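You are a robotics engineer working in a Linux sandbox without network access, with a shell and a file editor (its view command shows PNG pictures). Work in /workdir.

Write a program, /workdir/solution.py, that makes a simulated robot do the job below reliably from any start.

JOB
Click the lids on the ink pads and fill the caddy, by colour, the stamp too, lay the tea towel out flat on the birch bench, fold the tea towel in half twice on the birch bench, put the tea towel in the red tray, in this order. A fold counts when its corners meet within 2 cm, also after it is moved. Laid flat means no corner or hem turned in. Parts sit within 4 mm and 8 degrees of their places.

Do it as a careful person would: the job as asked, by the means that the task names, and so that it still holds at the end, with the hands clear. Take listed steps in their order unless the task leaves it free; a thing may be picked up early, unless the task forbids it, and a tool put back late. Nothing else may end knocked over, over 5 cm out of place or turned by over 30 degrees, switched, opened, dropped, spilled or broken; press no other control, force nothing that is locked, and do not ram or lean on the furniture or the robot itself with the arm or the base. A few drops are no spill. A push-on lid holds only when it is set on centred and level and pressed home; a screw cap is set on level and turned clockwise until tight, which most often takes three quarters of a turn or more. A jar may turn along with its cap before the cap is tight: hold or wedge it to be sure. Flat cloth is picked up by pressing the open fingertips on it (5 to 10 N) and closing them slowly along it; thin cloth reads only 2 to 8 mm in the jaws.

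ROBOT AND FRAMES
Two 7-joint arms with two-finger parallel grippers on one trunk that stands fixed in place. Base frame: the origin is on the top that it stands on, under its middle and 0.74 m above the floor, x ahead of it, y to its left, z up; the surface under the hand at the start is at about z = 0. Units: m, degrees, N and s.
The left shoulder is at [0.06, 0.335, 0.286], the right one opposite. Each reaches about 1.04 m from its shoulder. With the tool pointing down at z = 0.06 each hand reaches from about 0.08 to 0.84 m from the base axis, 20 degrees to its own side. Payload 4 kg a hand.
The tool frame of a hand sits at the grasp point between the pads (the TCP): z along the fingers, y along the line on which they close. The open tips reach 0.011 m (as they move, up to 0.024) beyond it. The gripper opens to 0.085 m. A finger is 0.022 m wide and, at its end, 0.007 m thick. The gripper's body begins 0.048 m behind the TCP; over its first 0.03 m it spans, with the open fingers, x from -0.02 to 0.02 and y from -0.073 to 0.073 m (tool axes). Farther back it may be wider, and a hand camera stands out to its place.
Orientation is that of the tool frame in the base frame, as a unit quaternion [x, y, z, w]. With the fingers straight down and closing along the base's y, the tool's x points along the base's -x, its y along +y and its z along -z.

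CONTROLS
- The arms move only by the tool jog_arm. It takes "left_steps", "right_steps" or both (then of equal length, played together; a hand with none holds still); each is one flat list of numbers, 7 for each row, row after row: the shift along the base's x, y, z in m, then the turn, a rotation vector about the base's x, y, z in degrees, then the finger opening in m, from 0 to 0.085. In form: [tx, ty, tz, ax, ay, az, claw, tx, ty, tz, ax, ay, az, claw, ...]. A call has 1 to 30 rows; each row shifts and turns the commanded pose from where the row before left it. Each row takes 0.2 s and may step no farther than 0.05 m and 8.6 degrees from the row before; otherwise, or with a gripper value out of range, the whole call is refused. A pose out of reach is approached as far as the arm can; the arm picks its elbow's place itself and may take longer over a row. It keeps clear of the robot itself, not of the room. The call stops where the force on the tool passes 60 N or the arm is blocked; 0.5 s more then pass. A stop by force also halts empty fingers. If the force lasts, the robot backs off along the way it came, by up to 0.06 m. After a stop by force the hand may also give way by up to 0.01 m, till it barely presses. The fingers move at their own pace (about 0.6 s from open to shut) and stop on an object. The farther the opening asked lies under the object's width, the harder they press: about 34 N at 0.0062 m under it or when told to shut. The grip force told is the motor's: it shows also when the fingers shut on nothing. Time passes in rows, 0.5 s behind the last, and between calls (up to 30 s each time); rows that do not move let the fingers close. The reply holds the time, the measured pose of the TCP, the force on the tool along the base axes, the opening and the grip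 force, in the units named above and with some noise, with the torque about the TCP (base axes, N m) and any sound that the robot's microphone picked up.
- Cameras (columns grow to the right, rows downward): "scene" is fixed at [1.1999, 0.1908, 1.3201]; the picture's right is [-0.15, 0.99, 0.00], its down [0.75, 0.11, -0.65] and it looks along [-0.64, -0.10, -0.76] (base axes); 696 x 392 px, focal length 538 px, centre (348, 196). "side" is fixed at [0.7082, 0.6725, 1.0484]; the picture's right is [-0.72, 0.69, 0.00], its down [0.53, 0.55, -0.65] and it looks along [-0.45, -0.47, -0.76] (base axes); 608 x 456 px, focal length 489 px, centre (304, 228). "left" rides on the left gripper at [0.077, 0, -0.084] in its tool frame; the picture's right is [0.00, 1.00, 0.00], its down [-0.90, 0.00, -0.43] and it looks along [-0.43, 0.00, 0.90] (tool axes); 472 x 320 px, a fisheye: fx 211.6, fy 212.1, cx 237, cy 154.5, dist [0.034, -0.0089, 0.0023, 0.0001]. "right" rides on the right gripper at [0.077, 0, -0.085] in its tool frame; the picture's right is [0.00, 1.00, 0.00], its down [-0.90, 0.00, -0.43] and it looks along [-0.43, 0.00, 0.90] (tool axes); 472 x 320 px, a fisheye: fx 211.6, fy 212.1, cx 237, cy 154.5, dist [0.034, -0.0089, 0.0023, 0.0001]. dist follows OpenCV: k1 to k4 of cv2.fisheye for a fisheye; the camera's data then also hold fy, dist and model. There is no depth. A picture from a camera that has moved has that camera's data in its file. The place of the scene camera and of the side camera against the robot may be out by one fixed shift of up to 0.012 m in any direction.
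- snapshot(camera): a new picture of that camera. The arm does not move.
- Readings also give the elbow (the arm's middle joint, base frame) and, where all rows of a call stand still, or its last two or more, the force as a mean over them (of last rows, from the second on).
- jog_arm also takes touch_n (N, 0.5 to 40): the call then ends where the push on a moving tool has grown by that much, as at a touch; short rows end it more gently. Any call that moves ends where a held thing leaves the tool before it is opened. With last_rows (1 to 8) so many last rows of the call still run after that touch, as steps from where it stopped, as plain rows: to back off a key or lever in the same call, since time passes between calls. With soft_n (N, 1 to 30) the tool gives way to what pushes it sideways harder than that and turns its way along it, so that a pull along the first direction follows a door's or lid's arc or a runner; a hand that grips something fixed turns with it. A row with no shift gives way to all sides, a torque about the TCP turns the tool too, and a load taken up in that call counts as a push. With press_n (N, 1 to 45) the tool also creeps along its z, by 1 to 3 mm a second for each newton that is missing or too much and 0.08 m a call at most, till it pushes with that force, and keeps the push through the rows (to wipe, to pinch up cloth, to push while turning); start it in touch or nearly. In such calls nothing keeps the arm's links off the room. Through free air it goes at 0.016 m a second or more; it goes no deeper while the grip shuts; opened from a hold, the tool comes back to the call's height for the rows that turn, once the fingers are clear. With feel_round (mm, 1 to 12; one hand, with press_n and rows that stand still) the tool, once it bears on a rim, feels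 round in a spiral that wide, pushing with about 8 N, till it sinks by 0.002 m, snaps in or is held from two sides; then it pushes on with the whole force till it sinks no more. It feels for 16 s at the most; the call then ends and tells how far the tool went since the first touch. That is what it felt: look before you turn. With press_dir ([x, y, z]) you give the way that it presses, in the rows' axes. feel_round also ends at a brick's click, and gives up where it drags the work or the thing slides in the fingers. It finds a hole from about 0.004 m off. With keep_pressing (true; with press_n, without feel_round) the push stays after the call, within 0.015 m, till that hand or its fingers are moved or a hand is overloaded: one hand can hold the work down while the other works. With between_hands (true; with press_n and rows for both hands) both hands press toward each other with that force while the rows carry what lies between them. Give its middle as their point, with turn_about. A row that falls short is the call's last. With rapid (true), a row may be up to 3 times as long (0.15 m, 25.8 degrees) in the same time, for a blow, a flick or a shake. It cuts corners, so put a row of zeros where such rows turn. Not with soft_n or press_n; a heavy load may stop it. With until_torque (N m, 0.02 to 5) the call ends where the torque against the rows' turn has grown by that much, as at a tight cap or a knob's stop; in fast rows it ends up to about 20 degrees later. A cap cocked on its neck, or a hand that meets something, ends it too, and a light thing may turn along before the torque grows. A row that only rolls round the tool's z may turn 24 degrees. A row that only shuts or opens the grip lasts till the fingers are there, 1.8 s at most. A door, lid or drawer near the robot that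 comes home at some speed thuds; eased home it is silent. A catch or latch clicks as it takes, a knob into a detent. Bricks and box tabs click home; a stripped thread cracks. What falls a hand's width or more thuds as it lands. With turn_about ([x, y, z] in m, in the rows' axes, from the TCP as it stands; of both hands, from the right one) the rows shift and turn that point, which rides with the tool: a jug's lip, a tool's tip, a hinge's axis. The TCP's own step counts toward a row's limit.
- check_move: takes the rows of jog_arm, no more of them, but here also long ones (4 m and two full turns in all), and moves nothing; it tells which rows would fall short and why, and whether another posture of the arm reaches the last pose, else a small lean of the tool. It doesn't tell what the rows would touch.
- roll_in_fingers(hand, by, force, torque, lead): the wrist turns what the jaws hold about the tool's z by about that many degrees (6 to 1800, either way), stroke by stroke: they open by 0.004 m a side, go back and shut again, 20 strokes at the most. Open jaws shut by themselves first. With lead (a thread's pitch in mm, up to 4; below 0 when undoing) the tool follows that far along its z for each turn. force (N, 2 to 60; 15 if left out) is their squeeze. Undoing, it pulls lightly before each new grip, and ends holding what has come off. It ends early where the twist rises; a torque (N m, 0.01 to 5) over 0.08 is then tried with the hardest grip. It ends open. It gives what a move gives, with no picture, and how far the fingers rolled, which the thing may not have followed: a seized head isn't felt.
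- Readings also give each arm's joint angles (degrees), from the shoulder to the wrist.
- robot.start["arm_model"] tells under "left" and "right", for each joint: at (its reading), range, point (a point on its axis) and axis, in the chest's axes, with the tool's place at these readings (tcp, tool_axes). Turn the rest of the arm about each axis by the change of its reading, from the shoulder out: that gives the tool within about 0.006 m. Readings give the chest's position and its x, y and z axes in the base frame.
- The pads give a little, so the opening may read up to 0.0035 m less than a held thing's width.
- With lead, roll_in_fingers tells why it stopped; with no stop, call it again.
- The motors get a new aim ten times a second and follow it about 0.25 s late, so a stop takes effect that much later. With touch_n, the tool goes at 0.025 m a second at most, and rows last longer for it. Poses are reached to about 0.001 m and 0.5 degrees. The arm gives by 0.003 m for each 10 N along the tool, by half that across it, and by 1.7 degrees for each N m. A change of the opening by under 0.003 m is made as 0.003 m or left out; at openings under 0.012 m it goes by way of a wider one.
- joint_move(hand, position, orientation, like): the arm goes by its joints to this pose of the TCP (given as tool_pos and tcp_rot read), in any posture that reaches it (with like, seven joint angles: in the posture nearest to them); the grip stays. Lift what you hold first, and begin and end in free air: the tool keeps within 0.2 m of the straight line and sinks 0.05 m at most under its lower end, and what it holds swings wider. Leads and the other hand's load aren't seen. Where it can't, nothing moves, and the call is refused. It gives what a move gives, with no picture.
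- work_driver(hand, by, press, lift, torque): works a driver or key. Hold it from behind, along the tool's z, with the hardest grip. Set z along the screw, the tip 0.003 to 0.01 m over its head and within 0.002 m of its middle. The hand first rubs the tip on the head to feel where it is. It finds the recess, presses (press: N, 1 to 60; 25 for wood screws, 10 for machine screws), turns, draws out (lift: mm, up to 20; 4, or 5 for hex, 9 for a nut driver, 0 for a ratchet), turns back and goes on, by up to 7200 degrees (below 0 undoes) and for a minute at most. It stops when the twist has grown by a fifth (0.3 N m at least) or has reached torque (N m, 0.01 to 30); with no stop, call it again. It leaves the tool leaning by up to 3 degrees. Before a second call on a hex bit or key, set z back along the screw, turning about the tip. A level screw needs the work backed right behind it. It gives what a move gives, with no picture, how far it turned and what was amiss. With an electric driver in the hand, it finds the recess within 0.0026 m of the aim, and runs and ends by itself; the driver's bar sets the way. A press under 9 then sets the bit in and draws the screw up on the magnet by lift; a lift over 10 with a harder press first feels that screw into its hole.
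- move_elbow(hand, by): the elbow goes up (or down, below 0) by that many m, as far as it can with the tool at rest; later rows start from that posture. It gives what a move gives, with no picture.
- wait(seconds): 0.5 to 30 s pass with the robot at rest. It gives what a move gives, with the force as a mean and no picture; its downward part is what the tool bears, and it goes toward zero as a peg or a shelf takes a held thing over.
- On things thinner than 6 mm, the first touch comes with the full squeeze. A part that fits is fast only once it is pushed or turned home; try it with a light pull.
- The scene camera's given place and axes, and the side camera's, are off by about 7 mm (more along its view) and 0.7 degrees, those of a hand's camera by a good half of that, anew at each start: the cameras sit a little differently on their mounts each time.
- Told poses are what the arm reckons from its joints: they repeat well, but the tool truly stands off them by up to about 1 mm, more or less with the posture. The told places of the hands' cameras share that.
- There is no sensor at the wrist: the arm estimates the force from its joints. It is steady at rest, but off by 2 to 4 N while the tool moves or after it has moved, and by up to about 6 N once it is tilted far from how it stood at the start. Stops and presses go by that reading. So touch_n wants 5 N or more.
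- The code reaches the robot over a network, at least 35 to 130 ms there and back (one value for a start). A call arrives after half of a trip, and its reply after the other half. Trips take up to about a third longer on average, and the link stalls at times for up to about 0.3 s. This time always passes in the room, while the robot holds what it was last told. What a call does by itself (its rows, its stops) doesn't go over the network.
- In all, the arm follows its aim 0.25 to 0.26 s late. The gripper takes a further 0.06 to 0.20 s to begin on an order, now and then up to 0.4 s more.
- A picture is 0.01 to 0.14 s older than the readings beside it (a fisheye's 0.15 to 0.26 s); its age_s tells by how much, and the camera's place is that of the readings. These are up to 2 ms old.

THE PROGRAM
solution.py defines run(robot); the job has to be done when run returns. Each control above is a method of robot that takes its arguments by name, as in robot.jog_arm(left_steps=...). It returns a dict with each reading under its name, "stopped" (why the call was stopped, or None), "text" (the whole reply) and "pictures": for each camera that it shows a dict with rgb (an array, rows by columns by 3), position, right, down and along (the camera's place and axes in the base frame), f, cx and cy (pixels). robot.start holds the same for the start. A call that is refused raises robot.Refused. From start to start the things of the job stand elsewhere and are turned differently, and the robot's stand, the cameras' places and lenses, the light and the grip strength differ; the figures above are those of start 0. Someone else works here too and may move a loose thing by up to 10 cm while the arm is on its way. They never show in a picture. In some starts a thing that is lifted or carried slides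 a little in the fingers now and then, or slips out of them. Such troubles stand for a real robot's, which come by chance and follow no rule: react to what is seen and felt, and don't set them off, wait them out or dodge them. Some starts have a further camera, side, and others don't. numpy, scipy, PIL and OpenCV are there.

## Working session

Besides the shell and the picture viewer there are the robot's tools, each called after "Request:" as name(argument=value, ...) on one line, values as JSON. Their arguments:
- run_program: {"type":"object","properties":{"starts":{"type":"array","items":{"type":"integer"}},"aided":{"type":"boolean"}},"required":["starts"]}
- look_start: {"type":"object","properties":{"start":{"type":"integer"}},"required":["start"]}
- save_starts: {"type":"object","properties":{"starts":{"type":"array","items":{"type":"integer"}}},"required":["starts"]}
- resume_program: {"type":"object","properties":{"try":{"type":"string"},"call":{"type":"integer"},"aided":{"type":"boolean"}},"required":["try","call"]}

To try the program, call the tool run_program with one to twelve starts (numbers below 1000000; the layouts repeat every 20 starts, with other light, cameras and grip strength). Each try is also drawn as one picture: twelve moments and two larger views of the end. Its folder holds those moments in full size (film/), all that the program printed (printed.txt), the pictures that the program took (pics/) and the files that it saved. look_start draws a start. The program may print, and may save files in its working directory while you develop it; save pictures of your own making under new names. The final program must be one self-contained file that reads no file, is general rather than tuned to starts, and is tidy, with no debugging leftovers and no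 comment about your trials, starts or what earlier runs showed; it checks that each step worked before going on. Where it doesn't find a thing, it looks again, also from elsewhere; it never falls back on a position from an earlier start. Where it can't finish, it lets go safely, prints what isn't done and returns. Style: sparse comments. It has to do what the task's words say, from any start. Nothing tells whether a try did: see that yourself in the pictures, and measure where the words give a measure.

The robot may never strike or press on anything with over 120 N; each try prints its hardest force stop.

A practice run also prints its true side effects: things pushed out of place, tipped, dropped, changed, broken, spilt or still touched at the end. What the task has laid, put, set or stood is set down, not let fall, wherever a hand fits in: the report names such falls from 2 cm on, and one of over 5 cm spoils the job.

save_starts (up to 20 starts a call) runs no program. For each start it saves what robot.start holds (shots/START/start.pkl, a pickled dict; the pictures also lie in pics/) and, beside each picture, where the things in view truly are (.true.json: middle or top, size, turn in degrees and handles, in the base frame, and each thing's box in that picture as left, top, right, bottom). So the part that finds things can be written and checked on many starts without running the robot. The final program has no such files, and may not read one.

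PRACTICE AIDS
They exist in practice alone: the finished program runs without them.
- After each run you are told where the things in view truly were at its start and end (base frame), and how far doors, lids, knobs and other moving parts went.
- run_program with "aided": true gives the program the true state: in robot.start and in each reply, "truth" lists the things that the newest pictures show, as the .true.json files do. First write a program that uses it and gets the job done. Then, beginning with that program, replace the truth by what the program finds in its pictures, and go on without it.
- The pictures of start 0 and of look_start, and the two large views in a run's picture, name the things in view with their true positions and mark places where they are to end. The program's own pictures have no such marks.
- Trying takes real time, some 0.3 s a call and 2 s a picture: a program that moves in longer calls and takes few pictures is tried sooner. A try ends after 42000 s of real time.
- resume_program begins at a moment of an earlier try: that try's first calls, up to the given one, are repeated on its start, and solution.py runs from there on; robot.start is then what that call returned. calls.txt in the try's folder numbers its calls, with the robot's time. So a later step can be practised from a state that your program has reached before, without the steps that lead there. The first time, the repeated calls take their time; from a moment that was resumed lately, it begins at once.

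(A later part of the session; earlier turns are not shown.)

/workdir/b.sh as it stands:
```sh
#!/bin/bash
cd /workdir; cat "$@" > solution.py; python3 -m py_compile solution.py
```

```bash
cd /workdir && cat src/b_sight.py src/c_bench.py
```

```text
# ---------------------------------------------------------------- seeing the round parts

COLOURS = ("red", "green", "blue", "orange")
BOARD_TOP = 0.006
CADDY_TOP = 0.02
WELL_DEPTH = 0.008
SHAPES = {  # radius and height of each ring, mm
    "pad": [(18, 0), (18, 19.5), (14.5, 20), (14.5, 25.5), (11.5, 28.5)],
    "lid": [(18.1, 0), (18.3, 12.5), (16, 13.8), (9, 15.2), (2, 16)],
    "capped": [(18, 0), (18.3, 32.5), (16, 33.8), (9, 35.2), (2, 36)],
    "stamp": [(18, 0), (18, 13), (8, 16), (8, 28), (12.1, 36), (12.1, 46), (8, 50)],
    "well": [(19.1, 0)],
}


def chroma(rgb, blur=0.8):
    """Log ratios red/green and green/blue."""
    return -np.diff(np.log(cv2.GaussianBlur(rgb, (0, 0), blur) + 4.0), axis=-1)


def sample(image, pixels):
    pixels = np.float32(pixels)
    return cv2.remap(np.float32(image), pixels[..., 0], pixels[..., 1], cv2.INTER_LINEAR)


def disc(radius):
    return cv2.getStructuringElement(cv2.MORPH_ELLIPSE, (2 * radius + 1,) * 2)


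def opened(mask, radius):
    return cv2.morphologyEx(np.uint8(mask), cv2.MORPH_OPEN, disc(radius)) > 0


def closed(mask, radius):
    return cv2.morphologyEx(np.uint8(mask), cv2.MORPH_CLOSE, disc(radius)) > 0


def grown(mask, radius):
    return cv2.dilate(np.uint8(mask), disc(radius)) > 0


def outlines(mask):
    return [c[:, 0] for c in cv2.findContours(np.uint8(mask), cv2.RETR_EXTERNAL, cv2.CHAIN_APPROX_NONE)[0]]


def wood_tone(view):
    """The commonest chroma on the bench in front of the robot."""
    spots = np.dstack(np.meshgrid(np.arange(0.15, 0.5, 0.004), np.arange(-0.5, 0.5, 0.004), 0.0))
    pixels = view.project(spots)
    tones = sample(chroma(view.rgb, 1.5), pixels)[sample(view.clear, pixels) > 0.99]
    seeds = tones[::len(tones) // 200 + 1]
    near = np.linalg.norm(tones - seeds[:, None], axis=-1) < 0.045
    return np.median(tones[near[np.argmax(near.sum(1))]], axis=0)


def paints(rgb, wood):
    a, b = np.moveaxis(chroma(rgb) - wood, -1, 0)
    red = (a > 0.2) & (b < 0.25 * a - 0.22)
    orange = ~red & ((a > 0.19 + 0.42 * np.maximum(b, 0)) | (a > 0.1) & (b > 0.2 + 0.8 * a))
    return {"red": red, "orange": orange,
            "green": (a < -0.42) & (b > -0.15),
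            "blue": (a < -0.22) & (b < -0.45),
            "plain": ~red & ~orange & (a - 0.45 * b > 0.04),
            "tray": (a > 0.1) & (a - b > 0.33) & (b < 0.1),
            "board": (a < -0.185) & (a > -0.4) & (b < -0.03) & (b > -0.33)}


class Part:
    """A turned thing; its pose is the middle of its foot and its tilt vector in radians."""

    def __init__(self, kind, colour, foot, tilt=(0.0, 0.0)):
        self.kind, self.colour = kind, colour
        self.pose = np.r_[foot, tilt].astype(float)
        self.rings = np.array(SHAPES[kind], float) / 1000
        self.height = self.rings[-1, 1]
        self.sunk = 0.0
        self.score = 0.0

    @property
    def foot(self):
        return self.pose[:3]

    @property
    def xy(self):
        return self.pose[:2]

    @property
    def tilt(self):
        return np.degrees(at(self.pose[3:], 0.0))

    @property
    def middle(self):
        return self.place(UP * self.height / 2)

    def place(self, points):
        return self.foot + points @ cv2.Rodrigues(at(self.pose[3:], 0.0))[0].T

    def silhouette(self, view):
        """Own points that lie on the outline in this view, and their normals in the picture."""
        spokes = np.c_[heading(np.arange(0, 360, 10)).T, np.zeros(36)]
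        points = np.concatenate([spokes * r + UP * z for r, z in self.rings if z >= self.sunk])
        eye = turned(-self.tilt).apply(view.pos - self.foot)
        levels = np.union1d(self.rings[:, 1], np.arange(0, self.height, 0.002))
        along = (levels - eye[2]) / (points[:, 2:] - eye[2])
        crossing = np.linalg.norm(eye[:2] + along[..., None] * (points[:, None, :2] - eye[:2]), axis=-1)
        points = points[np.all(crossing > np.interp(levels, *self.rings.T[::-1]) - 1e-4, axis=1)]
        pixels = view.project(self.place(points))
        tangent = view.project(self.place(points + 0.01 * np.cross(UP, points))) - pixels
        normals = tangent[:, ::-1] * [-1, 1]
        return points, normals / np.maximum(np.linalg.norm(normals, axis=1, keepdims=True), 1e-9)


def edges_along(view, pixels, normals, span, shade=0.1):
    """Where the colour outside has half given way along the normals; which are found, and which in view."""
    steps = np.arange(span + 2, -span - 2.1, -0.5)
    spots = pixels[:, None] + normals[:, None] * steps[:, None]
    beside = normals[:, None, ::-1] * [-1, 1]
    colours = np.mean([sample(view.rgb, spots + k * beside) for k in (-1, 0, 1)], axis=0)
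    colours = np.log(ndimage.gaussian_filter1d(colours, 1.0, axis=1, mode="nearest") + 10)
    change = colours - colours[:, :3].mean(1, keepdims=True)
    change -= (1 - shade) * change.mean(-1, keepdims=True)
    change = np.linalg.norm(change, axis=-1)
    level = 0.5 * np.minimum(change.max(1), 0.6)
    first = np.maximum(np.argmax(change > level[:, None], axis=1), 1)
    inner, outer = (change[np.arange(len(first)), first - k] for k in (0, 1))
    offset = steps[first] + 0.5 * (inner - level) / np.maximum(inner - outer, 1e-6)
    visible = np.all(sample(view.clear, spots) > 0.99, axis=1)
    return offset, visible & (level > 0.03) & (np.abs(offset) < span), visible


def solve(misfit, start, scale):
    """A few robust Gauss-Newton steps."""
    x = np.array(start, float)
    for _ in range(3):
        r = misfit(x)
        slope = np.array([misfit(x + d) - r for d in np.eye(len(x)) * 1e-6]).T / 1e-6
        step, weight = 0 * x, np.ones(len(r))
        for _ in range(8):
            step = np.linalg.solve(slope.T * weight @ slope + np.eye(len(x)), -slope.T * weight @ r)
            weight = 1 / (1 + ((r + slope @ step) / scale) ** 2)
        x += step
    return x, misfit(x)


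def fit(views, parts, free, spans=(5, 3, 2), mount=None):
    """Pull the parts' outlines onto the edges in the views; with a mount, correct that too."""
    for span in spans:
        marks, visible, poses = [], np.zeros(len(parts)), [p.pose.copy() for p in parts]
        for (i, part), view in itertools.product(enumerate(parts), views):
            points, normals = part.silhouette(view)
            pixels = view.project(part.place(points))
            shade = 1.0 if part.kind == "well" else 0.4 if part.sunk else 0.1
            offset, good, seen = edges_along(view, pixels, normals, span, shade)
            marks.append((i, view, points[good], normals[good], (pixels + normals * offset[:, None])[good]))
            visible[i] += seen.sum()

        def misfit(x):
            for k, part in enumerate(parts):
                part.pose[:free] = x[k * free:(k + 1) * free]
            for view in views if mount is not None else ():
                view.remount(x[-6:])
            gaps = [np.sum((v.project(parts[k].place(p)) - q) * n, 1) for k, v, p, n, q in marks]
            return np.concatenate(gaps + [(p.pose - q) * [200, 200, 200, 4, 4] for p, q in zip(parts, poses)])

        start = np.concatenate([p.pose[:free] for p in parts] + ([] if mount is None else [mount]))
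        x, rest = solve(misfit, start, 0.25 * span)
        mount = None if mount is None else x[-6:]
    owner = np.concatenate([np.full(len(m[2]), m[0]) for m in marks])
    for i, part in enumerate(parts):
        part.score = float(np.sum(np.exp(-(rest[:len(owner)][owner == i] / 0.9) ** 2)) / max(visible[i], 20))
    return mount


def blobs(view, wood, colours):
    """Colour and middle pixel of each patch about as large as an ink pad."""
    found, masks = [], paints(view.rgb, wood)
    for colour in colours:
        for line in outlines(closed(opened(masks[colour], 1), 1)):
            hull = cv2.moments(cv2.convexHull(line))
            if hull["m00"] < 40 or not view.clear[line[:, 1], line[:, 0]].all() or line[:, 1].min() == 0:
                continue
            middle = np.array([hull["m10"], hull["m01"]]) / hull["m00"]
            radius = 0.018 * view.f[0] / norm(view.on_plane(middle, 0.017) - view.pos)
            if 0.4 < hull["m00"] / (np.pi * radius ** 2) < 2.6 and cv2.contourArea(line) > 0.5 * hull["m00"]:
                found.append((colour, middle))
    return found


def sightings(views, wood, colours, centre, apart):
    """Patches near the centre, grouped across the views: colour, place, [(view, pixel)]."""
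    groups = []
    for view in views:
        for colour, pixel in blobs(view, wood, colours):
            spot = view.on_plane(pixel, 0.03 if colour == "plain" else 0.017)
            if norm(spot[:2] - centre) > 0.36:
                continue
            near = [g for g in groups if g[0] == colour and norm(g[1] - spot) < apart and g[2][-1][0] is not view]
            if near:
                near[0][2].append((view, pixel))
            else:
                groups.append((colour, spot, [(view, pixel)]))
    return groups


def rough_mount(views, wood, centre):
    groups = [g for g in sightings(views, wood, COLOURS, centre, 0.025) if len(g[2]) > 2]
    if len(groups) < 4:
        raise Trouble("too few ink pads in view to check the camera")

    def misfit(x):
        for view in views:
            view.remount(x[-6:])
        gaps = [view.project(x[3 * k:3 * k + 3]) - pixel for k, g in enumerate(groups) for view, pixel in g[2]]
        return np.r_[np.ravel(gaps), x[-6:] * 100]

    return solve(misfit, np.r_[np.ravel([g[1] for g in groups]), np.zeros(6)], 1.0)[0][-6:]


def resting_poses(board, xy):
    """The foot heights and tilts that a part can have there: on the board, beside it or on its edge."""
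    depth, across = float(board.depth(xy)), board.axes[np.argmin(board.margins(xy))]
    outward = across * np.sign((xy - board.centre) @ across)
    leaning = (0.005, np.radians(16.0) * np.cross(UP, at(outward, 0.0))[:2])
    return [(BOARD_TOP, (0, 0))] * (depth > -0.008) + [(0.0, (0, 0))] * (depth < -0.012) + [leaning] * (-0.026 < depth < 0.008)


def find_parts(views, wood, board, wells=None):
    """Pads, lids and the stamp, and the wells that are empty."""
    found = []
    for well in wells or ():
        empty = Part("well", well.colour, well.foot)
        full = Part("stamp" if well.colour == "plain" else "capped", well.colour, well.foot - UP * WELL_DEPTH)
        full.sunk = WELL_DEPTH
        fit(views, [empty, full], 2, (3,))
        found.append(full if full.score > empty.score + 0.08 else empty)
        found[-1].score += 0.15
    for colour, spot, seen in sightings(views, wood, COLOURS + ("plain",), board.centre, 0.018):
        view, pixel = min(seen, key=lambda s: s[0].rays(s[1])[2])
        for kind in ["stamp"] if colour == "plain" else ["pad", "lid", "capped"] + ["well"] * (wells is None):
            half = SHAPES[kind][-1][1] / 2000
            poses = [(CADDY_TOP, (0, 0))] if kind == "well" else resting_poses(board, view.on_plane(pixel, half + 0.005)[:2])
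            for (z, tilt), free in [(p, 2) for p in poses] + [(poses[0], 5)] * (kind != "well"):
                part = Part(kind, colour, np.zeros(3), tilt)
                part.pose[:3] = at(view.on_plane(pixel, z + half) - part.middle, z)
                fit(views, [part], 2, (5,))
                fit(views, [part], free, (4, 3, 2)[free == 2:])
                part.score -= 0.2 * (free == 5)
                if norm(part.xy - spot[:2]) < 0.03 and -0.004 < part.foot[2] < 0.035:
                    found.append(part)
    parts = []
    for part in sorted(found, key=lambda p: -p.score):
        if part.score > 0.42 and all(norm(part.middle[:2] - p.middle[:2]) > 0.025 for p in parts):
            parts.append(part)
    return parts


# ---------------------------------------------------------------- the bench

TRAY_RIM = 0.035
QUADRANTS = np.array([[1, 1], [1, -1], [-1, -1], [-1, 1]])  # far left, far right, near right, near left


class Plan:
    """A top view at one height; rows run along x, columns along y."""

    def __init__(self, view, centre, half, z=0.0, step=0.002):
        self.origin, self.step = np.subtract(centre, half), step
        self.xy = self.origin + step * np.dstack(np.indices(np.int32(np.broadcast_to(half, 2) * 2 / step)))
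        pixels = view.project(np.dstack([self.xy, np.full(self.xy.shape[:2], z)]))
        self.rgb = sample(view.rgb, pixels)
        self.clear = sample(view.clear, pixels) > 0.99

    def largest(self, mask, least):
        """The outline of the largest patch, if it has that area."""
        line = max(outlines(mask), key=cv2.contourArea, default=None)
        if line is not None and cv2.contourArea(line) * self.step ** 2 > least:
            return self.origin + self.step * line[:, ::-1]
        return None


class Box:
    """The smallest rectangle round some points; its first axis is the one nearer to x."""

    def __init__(self, points):
        angle = wrap(cv2.minAreaRect(np.float32(points * 1000))[2], 90.0)
        self.axes = np.array([heading(angle), heading(angle + 90)])
        own = points @ self.axes.T
        self.half = np.ptp(own, axis=0) / 2
        self.centre = (own.min(0) + self.half) @ self.axes

    def margins(self, xy):
        return self.half - np.abs((xy - self.centre) @ self.axes.T)

    def depth(self, xy):
        """How far inside; negative outside."""
        return self.margins(xy).min(-1)

    def corners(self, margin=0.0):
        return self.centre + QUADRANTS * (self.half + margin) @ self.axes


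class Bench:
    """Where the large things stand, and how the wood looks to each camera."""

    def __init__(self, arms):
        self.arms = arms
        self.board = self.caddy = self.tray = self.edge = None
        for x, y, z in ((0.33, 0.22, 0.42), (0.3, 0.38, 0.48), (0.38, 0.3, 0.34)):
            arms.go({h: [(np.array([x, SIDE[h] * y, z]), down(SIDE[h] * 10))] for h in HANDS})
            views = {h: arms.look(h) for h in HANDS}
            self.wood = {h: wood_tone(views[h]) for h in HANDS}
            for h in HANDS:
                self.see_board(h, views[h])
                self.see_tray(OTHER[h], views[OTHER[h]])
                self.see_edge(h, views[h])
            if self.board and self.tray and self.edge:
                break

    def see_board(self, hand, view):
        plan = Plan(view, (0.34, 0.0), (0.21, 0.65), BOARD_TOP)
        mask = opened(paints(plan.rgb, self.wood[hand])["board"] & plan.clear, 1)
        mask = opened(ndimage.binary_fill_holes(mask) & closed(mask, 11), 5)
        line = plan.largest(grown(mask, 1), 0.015)
        if line is not None:
            self.board = Box(line)

    def see_tray(self, hand, view):
        plan = Plan(view, (0.36, 0.0), (0.3, 0.7), TRAY_RIM)
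        line = plan.largest(opened(paints(plan.rgb, self.wood[hand])["tray"] & plan.clear, 3), 0.05)
        if line is not None:
            self.tray = Box(line)
        return line is not None

    def see_edge(self, hand, view):
        plan = Plan(view, (0.55, 0.0), (0.2, 0.2))
        a, b = np.moveaxis(chroma(plan.rgb) - self.wood[hand], -1, 0)
        wood = (np.abs(a) < 0.08) & (np.abs(b) < 0.09) & plan.clear
        share = wood.sum(1) / np.maximum(plan.clear.sum(1), 20)
        ends = np.flatnonzero((share[:-1] > 0.4) & (share[1:] <= 0.4))
        if len(ends):
            self.edge = plan.xy[ends[-1], 0, 0]

    def sharpen_edge(self, views):
        places = []
        for view in views:
            plan = Plan(view, (self.edge, view.pos[1]), (0.02, 0.25), step=0.0005)
            fall = -np.diff(plan.rgb[:, plan.clear.all(0)] @ [1.0, 0.0, -0.5], axis=0)
            if fall.shape[1] > 300:
                fall = np.median(ndimage.gaussian_filter1d(fall, 4, axis=0), axis=1)
                places.append(plan.xy[np.argmax(fall), 0, 0])
        self.edge = np.mean(places or [self.edge])

    def obstacles(self):
        """The corners and the height of each."""
        things = [(self.board, 0.004, BOARD_TOP), (self.caddy, 0.044, 0.04), (self.tray, 0.006, TRAY_RIM)]
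        return [(box.corners(margin), top) for box, margin, top in things if box]

    def lane(self):
        """The least and the greatest y of the bare stretch in the middle."""
        sides = [corners[:, 1] for corners, _ in self.obstacles()]
        return (max([y.max() for y in sides if y.mean() < 0], default=-0.3),
                min([y.min() for y in sides if y.mean() > 0], default=0.3))

    def park(self, hand):
        out = max(0.35, SIDE[hand] * self.board.centre[1] + 0.245)
        self.arms.go({hand: [(np.array([0.36, SIDE[hand] * out, 0.28]), down(SIDE[hand] * 90))]})
```

```bash
cd /workdir && cat src/d_ink.py; cat ba.sh; cat exp/r_all.py; ls exp dev
```

```text
# ---------------------------------------------------------------- lids, pads and stamp

LID_SEAT = 0.02             # a lid's rim above the foot of its pad
CARRY_HEIGHT = 0.064        # of the lowest point, clear of the stamp
GRIPS = {"lid": (0.037, 0.0025), "pad": (0.036, 0.007), "capped": (0.037, 0.013), "stamp": (0.025, 0.025)}


class InkJob:
    def __init__(self, arms, bench):
        if bench.board is None:
            raise Trouble("the ink board is not in sight")
        self.arms, self.bench = arms, bench
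        self.hand = "left" if bench.board.centre[1] > 0 else "right"
        self.parts, self.wells, self.filled = [], [], set()
        self.surveys = 0
        self.held = None

    # Looking

    def pictures(self, hand, stations):
        """stations: the camera ahead of and inward of the board's middle, its height, yaw and lean."""
        views = []
        self.arms.claw[hand] = OPEN
        for ahead, inward, height, yaw, lean in stations:
            xy = self.bench.board.centre + [ahead, -SIDE[self.hand] * inward]
            self.arms.go({hand: [lens_pose(xy, height, down(SIDE[hand] * yaw, lean))]}, settle=1)
            views.append(self.arms.look(hand))
        return views

    def calibrate(self):
        """Find how each hand camera sits on its mount, from several views of the parts."""
        tours = {OTHER[self.hand]: [(-0.065, 0.1, 0.3, 0, 10), (-0.015, 0.04, 0.23, 90, 30),
                                    (0.065, 0.09, 0.24, 180, 5), (0.005, 0.12, 0.19, 225, -10)],
                 self.hand: [(-0.055, 0.1, 0.24, 90, -5), (0.075, 0.0, 0.25, 190, -5),
                             (0.035, -0.04, 0.21, 45, 20), (-0.055, 0.0, 0.34, 20, 10)]}
        for hand, stations in tours.items():
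            self.bench.park(OTHER[hand])
            views, wood = self.pictures(hand, stations), self.bench.wood[hand]
            mount = rough_mount(views, wood, self.bench.board.centre)
            self.bench.see_board(hand, max(views, key=lambda v: v.pos[2]))
            found = find_parts(views, wood, self.bench.board)
            level = [p for p in found if p.kind != "well" and self.bench.board.depth(p.xy) > 0.007]
            level += self.wells_among(found)
            for part in level:
                part.pose[2:] = CADDY_TOP if part.kind == "well" else BOARD_TOP, 0, 0
            self.arms.mount[hand] = fit(views, level, 2, (3, 2), mount) if len(level) > 4 else mount
        self.wells = self.wells_among(found)

    def wells_among(self, parts):
        wells = [p for p in parts if p.kind == "well" and self.bench.board.margins(p.xy).max() > 0
                 and self.bench.board.depth(p.xy) > -0.13 and abs(p.foot[2] - CADDY_TOP) < 0.012]
        return list({w.colour: w for w in reversed(wells)}.values())

    def find_wells(self):
        middle = np.mean([w.xy for w in self.wells] or [self.bench.board.centre], axis=0)
        ahead, inward = (middle - self.bench.board.centre) * [1, -SIDE[self.hand]]
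        for height in (0.24, 0.28, 0.21):
            views = self.pictures(self.hand, [(ahead + 0.04, inward + s, height, 25, 25) for s in (-0.04, 0.04)])
            wells = self.wells_among(find_parts(views, self.bench.wood[self.hand], self.bench.board))
            if len(wells) < len(COLOURS):
                continue
            plan = Plan(views[0], np.mean([w.xy for w in wells], axis=0), 0.1, CADDY_TOP, 0.001)
            radius = np.hypot(*(np.indices((51, 51)) - 25))
            outer, inner = np.abs(radius - 21.5) < 1.5, np.abs(radius - 16.5) < 1.5
            rims = cv2.filter2D(np.log(plan.rgb.mean(-1) + 10), -1, outer / outer.sum() - inner / inner.sum())
            rims[grown(~plan.clear, 25)] = 0
            apart = np.min([np.linalg.norm(plan.xy - w.xy, axis=-1) for w in wells], axis=0)
            rims[(apart < 0.045) | (Box(np.array([w.xy for w in wells])).depth(plan.xy) < -0.02)] = 0
            wells.append(Part("well", "plain", at(plan.xy.reshape(-1, 2)[np.argmax(rims)], CADDY_TOP)))
            for well in wells:
                well.pose[2] = CADDY_TOP
            fit(views, wells, 2)
            if wells[-1].score > 0.4:
                self.wells = wells
                self.bench.caddy = Box(np.array([w.xy for w in wells]))
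                return
        raise Trouble("the caddy's five wells were not found")

    def survey(self):
        """Find all loose parts anew, each time from somewhere a little else."""
        self.surveys += 1
        dx, dy = min(0.01 * self.surveys, 0.07) * heading(137.0 * self.surveys)
        views = self.pictures(self.hand, [(x + dx, y + dy, z, yaw, lean) for x, y, z, yaw, lean in (
            (-0.12, 0.0, 0.27, 25, 20), (-0.03, 0.09, 0.28, 80, 5), (0.08, -0.04, 0.28, 80, 15), (-0.02, -0.09, 0.26, 30, 0))])
        found = find_parts(views, self.bench.wood[self.hand], self.bench.board, self.wells)
        self.filled |= {p.colour for p in found if p.sunk}
        self.parts = [p for p in found if p.kind != "well"
                      and all(norm(p.xy - w.xy) > 0.015 for w in self.wells if w.colour in self.filled)]
        for colour in COLOURS:
            own = [p for p in self.parts if p.colour == colour]
            if colour in self.filled or sorted(p.kind for p in own) not in (["lid", "pad"], ["capped"]):
                for part in own[:3]:
                    self.inspect(part)
        self.filled -= {p.colour for p in self.parts if p.kind != "lid" and p.score > 0.55}

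    def inspect(self, part):
        """Tell a doubtful part by its height, from two slanting views."""
        ahead, inward = (part.xy - self.bench.board.centre) * [1, -SIDE[self.hand]]
        views = self.pictures(self.hand, [(ahead - 0.03, inward + s, 0.19, 0, 15) for s in (-0.13, 0.13)])
        found = find_parts(views, self.bench.wood[self.hand], self.bench.board, self.wells)
        self.parts.remove(part)
        self.parts += [p for p in found if p.colour == part.colour and norm(p.xy - part.xy) < 0.02
                       and p.kind != "well" and not p.sunk]

    def on_edge(self, part):
        return -0.021 < self.bench.board.depth(part.xy) < 0.007

    def the(self, kind, colour):
        return next((p for p in self.parts if (p.kind, p.colour) == (kind, colour)), None)

    def check(self, part, rotation):
        """Hover beside the part and take its place once more."""
        z = CARRY_HEIGHT + (TIP if self.held is None else -rotation.apply(self.held[1])[2])
        lens, sight = rotation.apply(LENS), rotation.apply([-0.25, 0.0, 1.0])
        aside = lens + sight * (part.foot[2] + part.height - z - lens[2]) / sight[2]
        self.travel(at(part.xy - aside[:2], z), rotation)
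        view, before = self.arms.look(self.hand), part.xy.copy()
        fit([view], [part], 2, (7, 4, 2))
        top = view.project(part.place(np.array([[[x, y, part.height] for x in (-0.01, 0, 0.01) for y in (-0.01, 0, 0.01)]])))
        tinted = part.colour == "plain" or sample(paints(view.rgb, self.bench.wood[self.hand])[part.colour], top).mean() > 0.1
        if part.score < 0.3 or norm(part.xy - before) > 0.007 or not tinted:
            raise Trouble(f"the {part.colour} {part.kind} is not where it was")
        return view

    # Handling

    def travel(self, position, rotation):
        """In an arc, since a leaning hand dips as it turns."""
        start = self.arms.aim[self.hand][0]
        above = [(at(p, max(p[2], CARRY_HEIGHT + 0.07)), r) for p, r in ((start, None), (position, rotation))]
        self.arms.go({self.hand: above + [(position, rotation)]}, settle=1)

    def room(self, xy, yaw, width, skip):
        """Free space round the open fingers."""
        frame = np.array([heading(yaw), heading(yaw + 90)])
        others = [(p.xy, 0.02) for p in self.parts if p not in skip]
        outside = all(norm(w.xy - xy) > 0.03 for w in self.wells)
        others += [(w.xy, 0.032 if outside else 0.02) for w in self.wells if norm(w.xy - xy) > 0.03]
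        return min(norm(np.maximum(np.abs(frame @ (p - xy)) - [0.012, width / 2 + 0.018], 0)) - r for p, r in others)

    def best_turn(self, part, foot, lean, skip, along=None):
        """The handiest orientation with this lean for the part standing at foot, or None."""
        options = []
        for yaw in range(-180, 180, 10):
            rotation = down(yaw, lean)
            if reachable(self.hand, *tip_pose(foot, foot[2] + 0.01, rotation)):
                cost = abs(wrap(yaw - SIDE[self.hand] * 30)) / 90 - 400 * min(self.room(foot[:2], yaw, GRIPS[part.kind][0], skip), 0.01)
                options.append((cost + (0 if along is None else 3 * abs(heading(yaw) @ along)), yaw))
        return down(min(options)[1], lean) if options else None

    def turns(self, part, foot, skip=()):
        board = self.bench.board
        along = board.axes[np.argmax(board.margins(part.xy))] if self.on_edge(part) else None
        for lean in (0, 10, 20, 28):
            take = self.best_turn(part, part.foot, lean, [part], along)
            give = self.best_turn(part, foot, lean, [part, *skip])
            if take is not None and give is not None:
                return take, give
        raise Trouble(f"the {part.colour} {part.kind} is out of reach")

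    def pick(self, part, rotation):
        arms, hand = self.arms, self.hand
        width, height = GRIPS[part.kind]
        arms.claw[hand] = width + 0.016
        self.check(part, rotation)
        ground = BOARD_TOP if self.on_edge(part) else part.foot[2]
        foot = at(part.place(UP * (height + 0.005)), ground)
        position, _ = tip_pose(foot, ground + height - 0.001 + 0.011 * norm(rotation.apply(UP)[:2]), rotation)
        arms.follow({hand: [(at(position, arms.aim[hand][0][2]), rotation), (position + UP * 0.025, None)]}, settle=1)
        if arms.move(hand, position, rotation, touch_n=9, speed=0.025)["stopped"] or norm(arms.pos(hand) - position) > 0.003:
            raise Trouble(f"the fingers did not get round the {part.colour} {part.kind}")
        arms.grip(hand, width - 0.009, hold=1)
        if abs(arms.gap(hand) - width + 0.001) > 0.004:
            arms.grip(hand, width + 0.016)
            raise Trouble(f"the {part.colour} {part.kind} is not in the fingers")
        offset = arms.rot(hand).inv().apply(foot - arms.pos(hand)) * [1, 0, 1]
        self.held = part, offset
        arms.shift(hand, UP * (CARRY_HEIGHT - ground), speed=0.15)
        self.still_held()

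    def still_held(self):
        part = self.held[0]
        if self.arms.gap(self.hand) < GRIPS[part.kind][0] - 0.006:
            self.held = None
            raise Trouble(f"the {part.colour} {part.kind} slipped out of the fingers")

    def held_foot(self):
        return self.arms.pos(self.hand) + self.arms.rot(self.hand).apply(self.held[1])

    def check_hold(self, view):
        self.still_held()
        part = Part(self.held[0].kind, self.held[0].colour, self.held_foot())
        fit([view], [part], 2, (9, 5, 3))
        if norm(part.foot - self.held_foot()) > (0.003 if part.score > 0.62 else 0.006):
            raise Trouble(f"the {part.colour} {part.kind} slid in the fingers")

    def lower(self, foot, rotation, slow):
        """Bring the held part down on foot, the last stretch by touch; tells how far above it stopped."""
        arms, hand = self.arms, self.hand
        position = foot - rotation.apply(self.held[1])
        if norm((position - arms.pos(hand))[:2]) > 0.07 or (rotation * arms.rot(hand).inv()).magnitude() > 0.3:
            self.travel(at(position, arms.aim[hand][0][2]), rotation)
        arms.move(hand, at(position, arms.aim[hand][0][2]), rotation, speed=0.12)
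        arms.move(hand, position + UP * slow, rotation, speed=0.1, settle=1)
        self.still_held()
        arms.move(hand, position - UP * 0.0015, rotation, touch_n=7, speed=0.01)
        return self.held_foot()[2] - foot[2]

    def press(self, force, rows=4, **options):
        still = [np.r_[np.zeros(6), self.arms.claw[self.hand]]] * rows
        return self.arms.rows({self.hand: still}, press_n=force, press_dir=[0, 0, -1], **options)

    def rise(self):
        position = self.arms.aim[self.hand][0]
        self.arms.move(self.hand, at(position, max(position[2], CARRY_HEIGHT + TIP)), speed=0.15)

    def let_go(self):
        arms, hand = self.arms, self.hand
        if arms.force(hand)[2] > 6:
            arms.shift(hand, UP * 0.0003 * (arms.force(hand)[2] - 3))
        arms.grip(hand, GRIPS[self.held[0].kind][0] + 0.012)
        self.held = None
        self.rise()

    def free_spot(self, part):
        board = self.bench.board
        spots = board.centre + np.dstack(np.meshgrid(*[np.arange(-0.3, 0.3, 0.005)] * 2)).reshape(-1, 2)
        depth = board.depth(spots)
        room = np.min([np.linalg.norm(spots - p.xy, axis=1) for p in self.parts if p is not part]
                      + [np.linalg.norm(spots - w.xy, axis=1) - 0.02 for w in self.wells], axis=0)
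        merit = np.minimum(room, 0.065) - 0.05 * np.linalg.norm(spots - part.xy, axis=1) - 0.01 * (depth < 0)
        merit -= (depth > -0.035) & (depth < 0.022) | (depth < -0.05) | (spots[:, 0] > board.corners()[:, 0].max())
        merit -= np.linalg.norm(spots - SHOULDER[self.hand][:2], axis=1) < 0.28
        best = np.argmax(merit)
        return at(spots[best], BOARD_TOP * (depth[best] > 0))

    def set_level(self, part):
        spot = self.free_spot(part)
        take, give = self.turns(part, spot)
        self.pick(part, take)
        self.lower(spot, give, 0.016)
        self.let_go()
        part.pose[:] = *spot, 0, 0

    def put_down(self):
        if self.held is not None:
            part, spot = self.held[0], self.free_spot(self.held[0])
            lean = norm(yaw_and_tilt(self.arms.aim[self.hand][1])[1])
            try:
                self.arms.shift(self.hand, UP * max(0.0, CARRY_HEIGHT - self.held_foot()[2]))
                turn = self.best_turn(part, spot, lean, [part])
                self.lower(spot, self.arms.aim[self.hand][1] if turn is None else turn, 0.02)
                self.let_go()
            except Trouble:
                self.held = None
        self.rise()

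    def cap(self, lid, pad):
        arms, hand = self.arms, self.hand
        take, give = self.turns(lid, pad.foot + UP * LID_SEAT, [pad])
        self.pick(lid, take)
        self.check_hold(self.check(pad, give))
        seat, snaps = pad.foot + UP * LID_SEAT, arms.snaps
        if self.lower(seat, give, 0.012) > 0.005:
            self.press(12, feel_round=4)
        if self.held_foot()[2] - seat[2] > 0.005:
            raise Trouble(f"the {lid.colour} lid did not go over its pad")
        if arms.snaps == snaps:
            self.press(20)
        self.let_go()
        self.parts.remove(lid)
        for force in (30, 45):
            if arms.snaps == snaps:
                arms.claw[hand] = 0.008
                top = tip_pose(seat, seat[2] + lid.height + 0.004, give)
                arms.move(hand, top[0] + UP * 0.02, give)
                arms.move(hand, *top, speed=0.04)
                self.press(force, rows=8)
                self.rise()

    def stow(self, part, well):
        floor = well.foot - UP * WELL_DEPTH
        take, give = self.turns(part, floor)
        self.pick(part, take)
        self.check_hold(self.check(well, give))
        floor = well.foot - UP * WELL_DEPTH
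        if self.lower(floor, give, WELL_DEPTH + 0.005) > 0.003:
            self.press(9, feel_round=4)
        if self.held_foot()[2] - floor[2] > 0.003:
            raise Trouble(f"the {part.colour} {part.kind} did not go into its well")
        self.let_go()
        self.parts.remove(part)
        self.filled.add(well.colour)

    # The job

    def next_steps(self):
        tilted = [(self.set_level, p) for p in self.parts if p is self.the(p.kind, p.colour)
                  and p.colour not in self.filled and (self.on_edge(p) or norm(p.tilt) > 8)]
        pairs = [(self.the("lid", c), self.the("pad", c)) for c in COLOURS if c not in self.filled]
        lids = [(self.cap, lid, pad) for lid, pad in pairs if lid and pad]
        loose = [(self.the("stamp" if w.colour == "plain" else "capped", w.colour), w) for w in self.wells]
        return tilted or lids or [(self.stow, p, w) for p, w in loose if p and w.colour not in self.filled]

    def run(self):
        for _ in range(16):
            self.survey()
            if len(self.filled) == len(self.wells):
                return
            try:
                for step, *things in self.next_steps():
                    step(*things)
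            except Trouble as trouble:
                print(f"Trying again: {trouble}.")
                self.put_down()
        raise Trouble("wells still empty: " + ", ".join(w.colour for w in self.wells if w.colour not in self.filled))
#!/bin/bash
cd /workdir; ./b.sh src/*.py exp/dbg.py exp/dbg_ink.py exp/dbg_towel.py exp/r_all.py "$@"

_wrap(InkJob,'find_wells',lambda s,r:s.bench.caddy and state(s.arms,s.bench))
_wrap(InkJob,'run',lambda s,r:log('INKDONE',_C[0],s.arms.now['clock'],'snaps',s.arms.snaps,'rt %.0f'%(_tm.time()-_T0)))
_wrap(TowelJob,'spread',lambda s,r:log('SPREAD',r is not None,_C[0],s.arms.now['clock']))
_wrap(Cloth,'shape',lambda s,r:r and log('  shape',np.round(r[0]*1000),round(r[1]*1000,1),round(s.area/TOWEL.prod(),3)))
_pd=TowelJob.put_down
def _put_down(s):
    scene(s.arms,'trouble')
    if _tm.time()-_T0>LIMIT: raise Trouble('debug time limit')
    _pd(s)
TowelJob.put_down=_put_down
LIMIT=3600
dev:
ed.py
l.sh
last.sh
lib.py
masks.py
mont.py
moved.py
pl.py
rim.py
s.sh
surv.py
tab.py
tl.sh
wall.py
wells.py

exp:
c1.py
dbg.py
dbg_ink.py
dbg_towel.py
e1.py
e2.py
e3.py
e4.py
e5.py
e6.py
e7.py
e8.py
e9.py
e_cloth_face.py
f_towel_042.py
f_towel_047.py
f_towel_C.py
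f_towel_P.py
f_towel_Q.py
f_towel_face.py
f_towel_flip.py
f_towel_straddle.py
lib3.py
lib4.py
r_all.py
r_b.py
r_f1.py
r_fold.py
r_ink.py
r_p2.py
r_sp.py
r_t1.py
res.py
x.py
```

```bash
cd /workdir && sed -n '/# Spreading/,/# Folding/p' exp/f_towel_047.py; cat exp/dbg.py exp/dbg_towel.py; cat exp/r_sp.py; cat dev/s.sh dev/pl.py dev/tl.sh
```

```text
    # Spreading

    def take_from_tray(self):
        line = self.cloth_in_tray()
        if line is None:
            raise Trouble("the tea towel is not in sight")
        self.pinch({"left": ((3 * line.mean(0) + self.bench.tray.centre) / 4, down(90), 0.05)}, 0.02)
        self.carry({"left": [tip_pose(self.spot(0.17, 0.17), 0.42, down(120))]})
        return "left"

    def take_heap(self):
        try:
            cloth = self.overview(self.spot(0.23, 0.02))
        except Trouble:
            return self.take_from_tray()

        def merit(tip):
            room = min(-Box(corners).depth(tip) for corners, top in self.bench.obstacles() if top > 0.01)
            room = min(room, self.bench.edge + 0.01 - tip[0], tip[0] - 0.08, 0.04)
            return 3 * room + 0.1 * norm(tip - cloth.points.mean(0)) - np.sqrt(len(cloth.near(tip, 0.07)) * cloth.cell)

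        tip = max((cloth.tip(heading(angle)) for angle in range(0, 360, 20)), key=merit)
        hand = "left" if tip[1] < -0.03 else "right"
        self.arms.go({OTHER[hand]: [self.aside(OTHER[hand])]})
        self.pinch_tip(hand, cloth, tip, 0.022)
        return hand

    def take_lowest(self, holder):
        """Let the towel hang, trail its lowest tip on the bench and pinch that with the other hand."""
        taker, side = OTHER[holder], SIDE[holder]
        path = [tip_pose(self.spot(back, side * y), z, down(side * 150)) for back, y, z in (
            (0.2, 0.0, 0.4), (0.05, -0.07, 0.54), (0.27, 0.03, 0.33), (0.415, 0.1, 0.16))]
        self.arms.claw[taker] = OPEN
        self.carry({holder: path[:2], taker: [self.aside(taker)] * 2})
        self.carry({holder: path[2:]}, speed=0.2)
        tip = self.spot(0.12, -side * 0.04)
        for height in (0.3, 0.26, 0.26):
            above = tip
            cloth = self.see({taker: lens_pose(above, height, down(-side * 25, 18))})
            tip = cloth.tip(heading(-side * 25))
            if cloth.shows(tip) and norm(tip - above) < 0.09:
                break
        self.pinch_tip(taker, cloth, tip, 0.019)

    def take_diagonal(self):
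        """Hand over hand, till the hands hold opposite corners; tells the hand with the newer grip."""
        for turn in range(8):
            try:
                holder = next(iter(self.holding), None) or self.take_heap()
                taker = OTHER[holder]
                self.take_lowest(holder)
                span = min(self.span(), 0.4)
                self.sweep([(self.spot(0.2), 0.22, 0)], span, 90, turn=SIDE[holder] * 35)
                self.sweep([(self.spot(0.15, 0.03), 0.3, 0)], span, 90)
                if self.stretch(0.525) > 0.495 - 0.005 * turn:
                    return taker
                self.carry({h: [tip_pose(self.spot(back, SIDE[h] * y), z, down(SIDE[h] * 120))]
                            for h, back, y, z in ((taker, 0.17, 0.04, 0.36), (holder, 0.25, 0.16, 0.2))})
                self.release([holder], 0.06, [0, SIDE[holder] * 0.04])
            except Trouble as trouble:
                print(f"Trying again: {trouble}.")
                if len(self.holding) > 1:
                    self.put_down()
        raise Trouble("two opposite corners of the tea towel were not found")

    def take_short_hem(self, kept):
        """Lay the two hanging corners out; the one nearer to the kept hand ends that hand's short hem."""
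        free = OTHER[kept]
        self.sweep([(self.spot(back), z, 0) for back, z in ((0.35, 0.27), (0.15, 0.07), (0.07, 0.055))], self.span() - 0.012, 90)
        self.carry({free: [tip_pose(self.spot(0.07, SIDE[free] * 0.2), 0.05, down(SIDE[free] * 90))]})
        self.release([free], 0.06)
        self.arms.claw[free] = OPEN
        cloth = self.see({free: lens_pose(self.spot(0.27, SIDE[kept] * 0.04), 0.27, down(SIDE[free] * 170, 15))})
        tip = cloth.tip(heading(180 - SIDE[kept] * 22))
        if abs(norm(tip - self.tips(kept)[:2]) - TOWEL[1] + 0.035) > 0.05:
            raise Trouble("the tea towel's next corner does not show")
        self.pinch_tip(free, cloth, tip, 0.016)

    def lay_out(self):
        """Held by a short hem: let it hang and draw it in over the bench's edge."""
        self.sweep([(self.spot(0.17), 0.22, 0), (self.spot(0.13), 0.44, 0)], 0.24, 135)
        span = self.stretch(TOWEL[1] + 0.005)
        if not -0.085 < span - TOWEL[1] < 0.0:
            raise Trouble("the hands do not hold a short hem")
        self.sweep([(self.spot(back), z, pitch) for back, z, pitch in (
            (-0.045, 0.43, -20), (-0.045, 0.31, -10), (0.255, 0.06, 0), (0.425, 0.016, 15))], span - 0.006, 135)
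        self.release(HANDS)

    def spread(self):
        self.take_short_hem(self.take_diagonal())
        self.lay_out()
        cloth = self.overview(self.spot(0.235))
        sides, missing = cloth.shape()
        if cloth.area < 0.92 * TOWEL.prod() or missing > 0.011 or np.abs(sides - np.repeat(TOWEL, 2)).max() > 0.03:
            raise Trouble("the tea towel does not lie flat")
        return cloth

    # Folding

import pickle as _pk, time as _tm
_T0=_tm.time()
def log(*x):
    with np.printoptions(precision=4,suppress=True,linewidth=200), open('log.txt','a') as f: print(*[round(float(v),4) if isinstance(v,(float,np.floating)) else v for v in x],file=f)
def brief(a,h,tag=''):
    log(tag,h,'t',a.now['clock'],'rt %.0f'%(_tm.time()-_T0),a.now[h+'_tool_pos'],'F',a.now[h+'_ft_force'],'gap',a.gap(h),a.now[h+'_grasp_force'],'j',a.now[h+'_joint angles'])
def truth(a,name):
    return [t for t in a.now.get('truth',[]) if t['name']==name]
_N=[0]; _C=[0]
def film(a,tag,cams=('scene',)):
    for c in cams:
        v=a.call('snapshot',camera=c)['pictures'][c]; _N[0]+=1
        cv2.imwrite('f%03d_%s.jpg'%(_N[0],tag),v['rgb'][...,::-1])
    t=truth(a,'tea towel')
    if t: log('  TOWEL',tag,'call',_C[0],(np.array(t[0]['own_corners'])*1000).round().astype(int).tolist(),t[0].get('lies_open'),t[0].get('top_z'),{k:v for k,v in t[0].items() if k not in('name','centre','corners','top_z','own_corners','lies_open')})
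    return np.array(t[0]['own_corners']) if t else None
_call=Arms.call
def _logged(self,name,**args):
    e0=name=='move_elbow' and (self.now[args['hand']+'_elbow'],self.now['clock']); r=_call(self,name,**args); _C[0]+=1
    if e0: log(' elbow',_C[0],args['hand'][0],round(args['by'],3),np.round(e0[0],2),np.round(r[args['hand']+'_elbow'],2),round(r['clock']-e0[1],1))
    if name!='snapshot':
        extra=[l[:170] for l in r['text'].split('\n') if not l.startswith(('left_','right_','chest','clock','taken','left joints allow','right joints allow')) and 'by as much as was asked' not in l]
        if extra: log('   !!',_C[0],r['clock'],name,extra)
    elif args['camera'] in HANDS:
        _pk.dump(dict(self.now,hand=args['camera'],mount=self.mount[args['camera']]),open('v%04d.pkl'%_C[0],'wb'))
    return r
Arms.call=_logged
_track=Arms._track
def _tr(self,hand,rows,lost):
    p=self.aim[hand][0]+np.sum(np.array(rows)[:,:3],0); _track(self,hand,rows,lost); m=self.pos(hand)-p
    if not lost and norm(m)>0.004: log('   miss',_C[0],hand,np.round(m*1000).tolist(),self.force(hand))
Arms._track=_tr

def towel(a,tag):
    t=truth(a,'tea towel')
    log(tag,'c',_C[0],'t',a.now['clock'],*([(np.array(t[0]['own_corners'])*1000).round().astype(int).tolist(),t[0].get('lies_open'),t[0].get('top_z')] if t else []))
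_cloth_in=cloth_in; _PL=[]
def cloth_in(plan,*x):
    _PL.append(plan); return _cloth_in(plan,*x)
def _drawn(s,r,bench,views,*x):
    P=_PL[-len(views):]; del _PL[:]
    k=np.argmin([np.linalg.norm(p.xy-v.pos[:2],axis=-1)+~p.clear for p,v in zip(P,views.values())],0)
    im=np.ascontiguousarray(np.choose(k[...,None],[p.rgb for p in P]).astype(np.uint8)[...,::-1])
    if getattr(s,'mask',None) is not None: cv2.drawContours(im,cv2.findContours(np.uint8(s.mask),0,1)[0],-1,(255,0,255))
    for t in truth(bench.arms,'tea towel'):
        for i,c in enumerate(t['own_corners']):
            u=tuple(int(q) for q in ((np.array(c[:2])-P[0].origin)/P[0].step)[::-1]); cv2.circle(im,u,3,(0,0,0)); cv2.putText(im,str(i),(u[0]+5,u[1]),0,0.5,(0,0,0))
    cv2.imwrite('f%04d_plan.jpg'%_C[0],im); towel(bench.arms,' see')
_wrap(Cloth,'__init__',_drawn)
def scene(a,tag):
    v=a.call('snapshot',camera='scene')['pictures']['scene']; cv2.imwrite('f%04d_%s.jpg'%(_C[0],tag),v['rgb'][-360:,80:613,::-1]); towel(a,' '+tag)
_wrap(TowelJob,'pinch',lambda s,r,g,*x:log(' pinch c',_C[0],[(h[0],np.round(p*1000).tolist(),round(yaw_and_tilt(q)[0]),round(o*1000),s.arms.gap(h)) for h,(p,q,o) in g.items()]))
_wrap(TowelJob,'stretch',lambda s,r,m:(log(' stretch',r,[s.arms.gap(h) for h in HANDS],s.arms.force('left')),))
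def wrist(a,tag,hands=HANDS):
    cv2.imwrite('f%04d_%s.jpg'%(_C[0]+1,tag),np.uint8(np.hstack([a.look(h).rgb[:,106:366,::-1] for h in hands])))
def report(c):
    try: log('SHAPE area %.3f'%(c.area/TOWEL.prod()),np.round(c.box.half*2000),[(np.round(p*1000).tolist(),round(m*1000)) for p,m in map(c.corner,QUADRANTS)])
    except Trouble as e: log('SHAPE',e)
    return c
_rel=TowelJob.release
def _release(s,hands,*x):
    if len(hands)==2: log('   tips',[np.round(s.tips(h)*1000).tolist() for h in HANDS])
    _rel(s,hands,*x)
TowelJob.release=_release
def begin(robot):
    a=Arms(robot); b=Bench(a); i=InkJob(a,b); i.calibrate(); i.find_wells(); state(a,b); return a,b,TowelJob(a,b)
def state(a,b):
    log('STATE',repr(dict(mount={h:m.tolist() for h,m in a.mount.items()},wood={h:m.tolist() for h,m in b.wood.items()},edge=float(b.edge),**{k:getattr(b,k).corners().tolist() for k in('board','caddy','tray')})))
_cf=TowelJob.check_fold
def _check_fold(s,c,size):
    report(c)
    try: log('  SIDES',np.round((c.shape()[0]-np.repeat(size,2))*1000,1),round(c.shape()[1]*1000,1),round(c.area/size.prod(),3))
    except Trouble: pass
    return _cf(s,c,size)
TowelJob.check_fold=_check_fold
_wrap(TowelJob,'survey',lambda s,r:log('EDGE',s.bench.edge,'tray',s.bench.tray.centre,s.bench.tray.half))

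def _shape(c,tag):
    log('VARIANT',tag)
    with contextlib.suppress(Trouble): c.shape()
    return c
def _spread(self):
    self.take_diagonal(); self.take_short_hem(); c=_shape(self.lay_out(),'first')
    self.take_hem(c,1); c=_shape(self.lay_out(),'flip')
    self.take_hem(c,1); self.take_hem(self.lay_back(),-1); c=_shape(self.lay_out(),'back')
    if c.area<0.9*TOWEL.prod(): raise Trouble('not flat')
TowelJob.spread=_spread
LIMIT=2700
#!/bin/bash
# short story of runs
cd /workdir; for d in runs/$1_start${2:-*}; do echo "== $d"; grep -E "^(PRINT|VARIANT|INKDONE|SPREAD|TRAY|  SIDES|  LOWER| stretch|   !!)" $d/log.txt | grep -vE "heard|\['stops so far: [0-9]+'\]" | sed -E 's/^ stretch ([0-9.None]+).*/st \1/; s/, /,/g; s/PRINT (Starting on the tea towel again|Trying again)//; s/the tea towel/T/; s/np.float64//g' | sed -E 's/^   !! ([0-9]+) [0-9.]+ [a-z_]+ /!\1/; s/ hand out of reach,approached as far as the arm can/ OOR/; s/; the commanded.*//' | cut -c1-90 | head -${3:-32} | tr '\n' '|'; echo; done
# pl.py cols scale run:call ... or run:a-b
import sys,glob,cv2; sys.path.insert(0,'dev'); from mont import mont
ims=[];lab=[];run=sys.argv[3]
for a in sys.argv[4:]:
    s,c=a.split(':'); lo,hi=(c.split('-')*2)[:2]
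    for f in sorted(glob.glob(f'runs/{run}_start{s}/f0*.jpg')):
        n=int(f.split('/')[-1][1:5])
        if int(lo)<=n<=int(hi): ims.append(cv2.resize(cv2.imread(f),None,fx=float(sys.argv[2]),fy=float(sys.argv[2]),interpolation=cv2.INTER_AREA)); lab.append(f'{s}:{n}')
cv2.imwrite('tmp/a.png',mont(ims,int(sys.argv[1]),lab))
#!/bin/bash
# towel log of a run dir, without the see lines unless $2
cd /workdir; echo "== $1"; grep -vE "^(mount|wells|STATE|SURVEY| check|  hold|  lower|  press|   miss)" runs/$1/log.txt | grep -vE "^ ${2:-see} " | sed 's/, /,/g' | cut -c1-${3:-170}
```

```bash
cd /workdir && ls runs | tail -40; nproc; free -g; ls runs/049_start26 | head -50
```

```text
021_start15
022_start11
023_start11
024_start11
025_start11
026_start11
027_start11
028_start11
029_start11
030_start11
031_start11
032_start11
033_start11
034_start11
035_start11
036_start11
037_start11
038_start11
039_start11
040_start11
041_start11
042_start11
043_start11
044_start11
045_start11
046_start11
047_start0
047_start1
047_start10
047_start15
047_start4
047_start7
048_start10
049_start22
049_start23
049_start26
049_start28
049_start29
049_start32
049_start35
2
               total        used        free      shared  buff/cache   available
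Mem:               3           0           3           0           0           3
Swap:              0           0           0
calls.txt
f0196_plan.jpg
f0205_plan.jpg
f0207_plan.jpg
f0221_plan.jpg
f0235_plan.jpg
f0237_plan.jpg
f0251_plan.jpg
f0253_plan.jpg
f0267_plan.jpg
f0283_plan.jpg
f0298_plan.jpg
f0314_plan.jpg
f0316_plan.jpg
f0330_plan.jpg
f0344_plan.jpg
f0351_plan.jpg
f0363_plan.jpg
f0377_plan.jpg
f0392_plan.jpg
f0393_trouble.jpg
f0394_trouble.jpg
film.png
log.txt
printed.txt
solution.py
v0002.pkl
v0003.pkl
v0006.pkl
v0008.pkl
v0010.pkl
v0012.pkl
v0015.pkl
v0017.pkl
v0019.pkl
v0021.pkl
v0023.pkl
v0025.pkl
v0027.pkl
v0029.pkl
v0031.pkl
v0033.pkl
v0035.pkl
v0041.pkl
v0054.pkl
v0060.pkl
v0069.pkl
v0075.pkl
v0084.pkl
v0090.pkl
```

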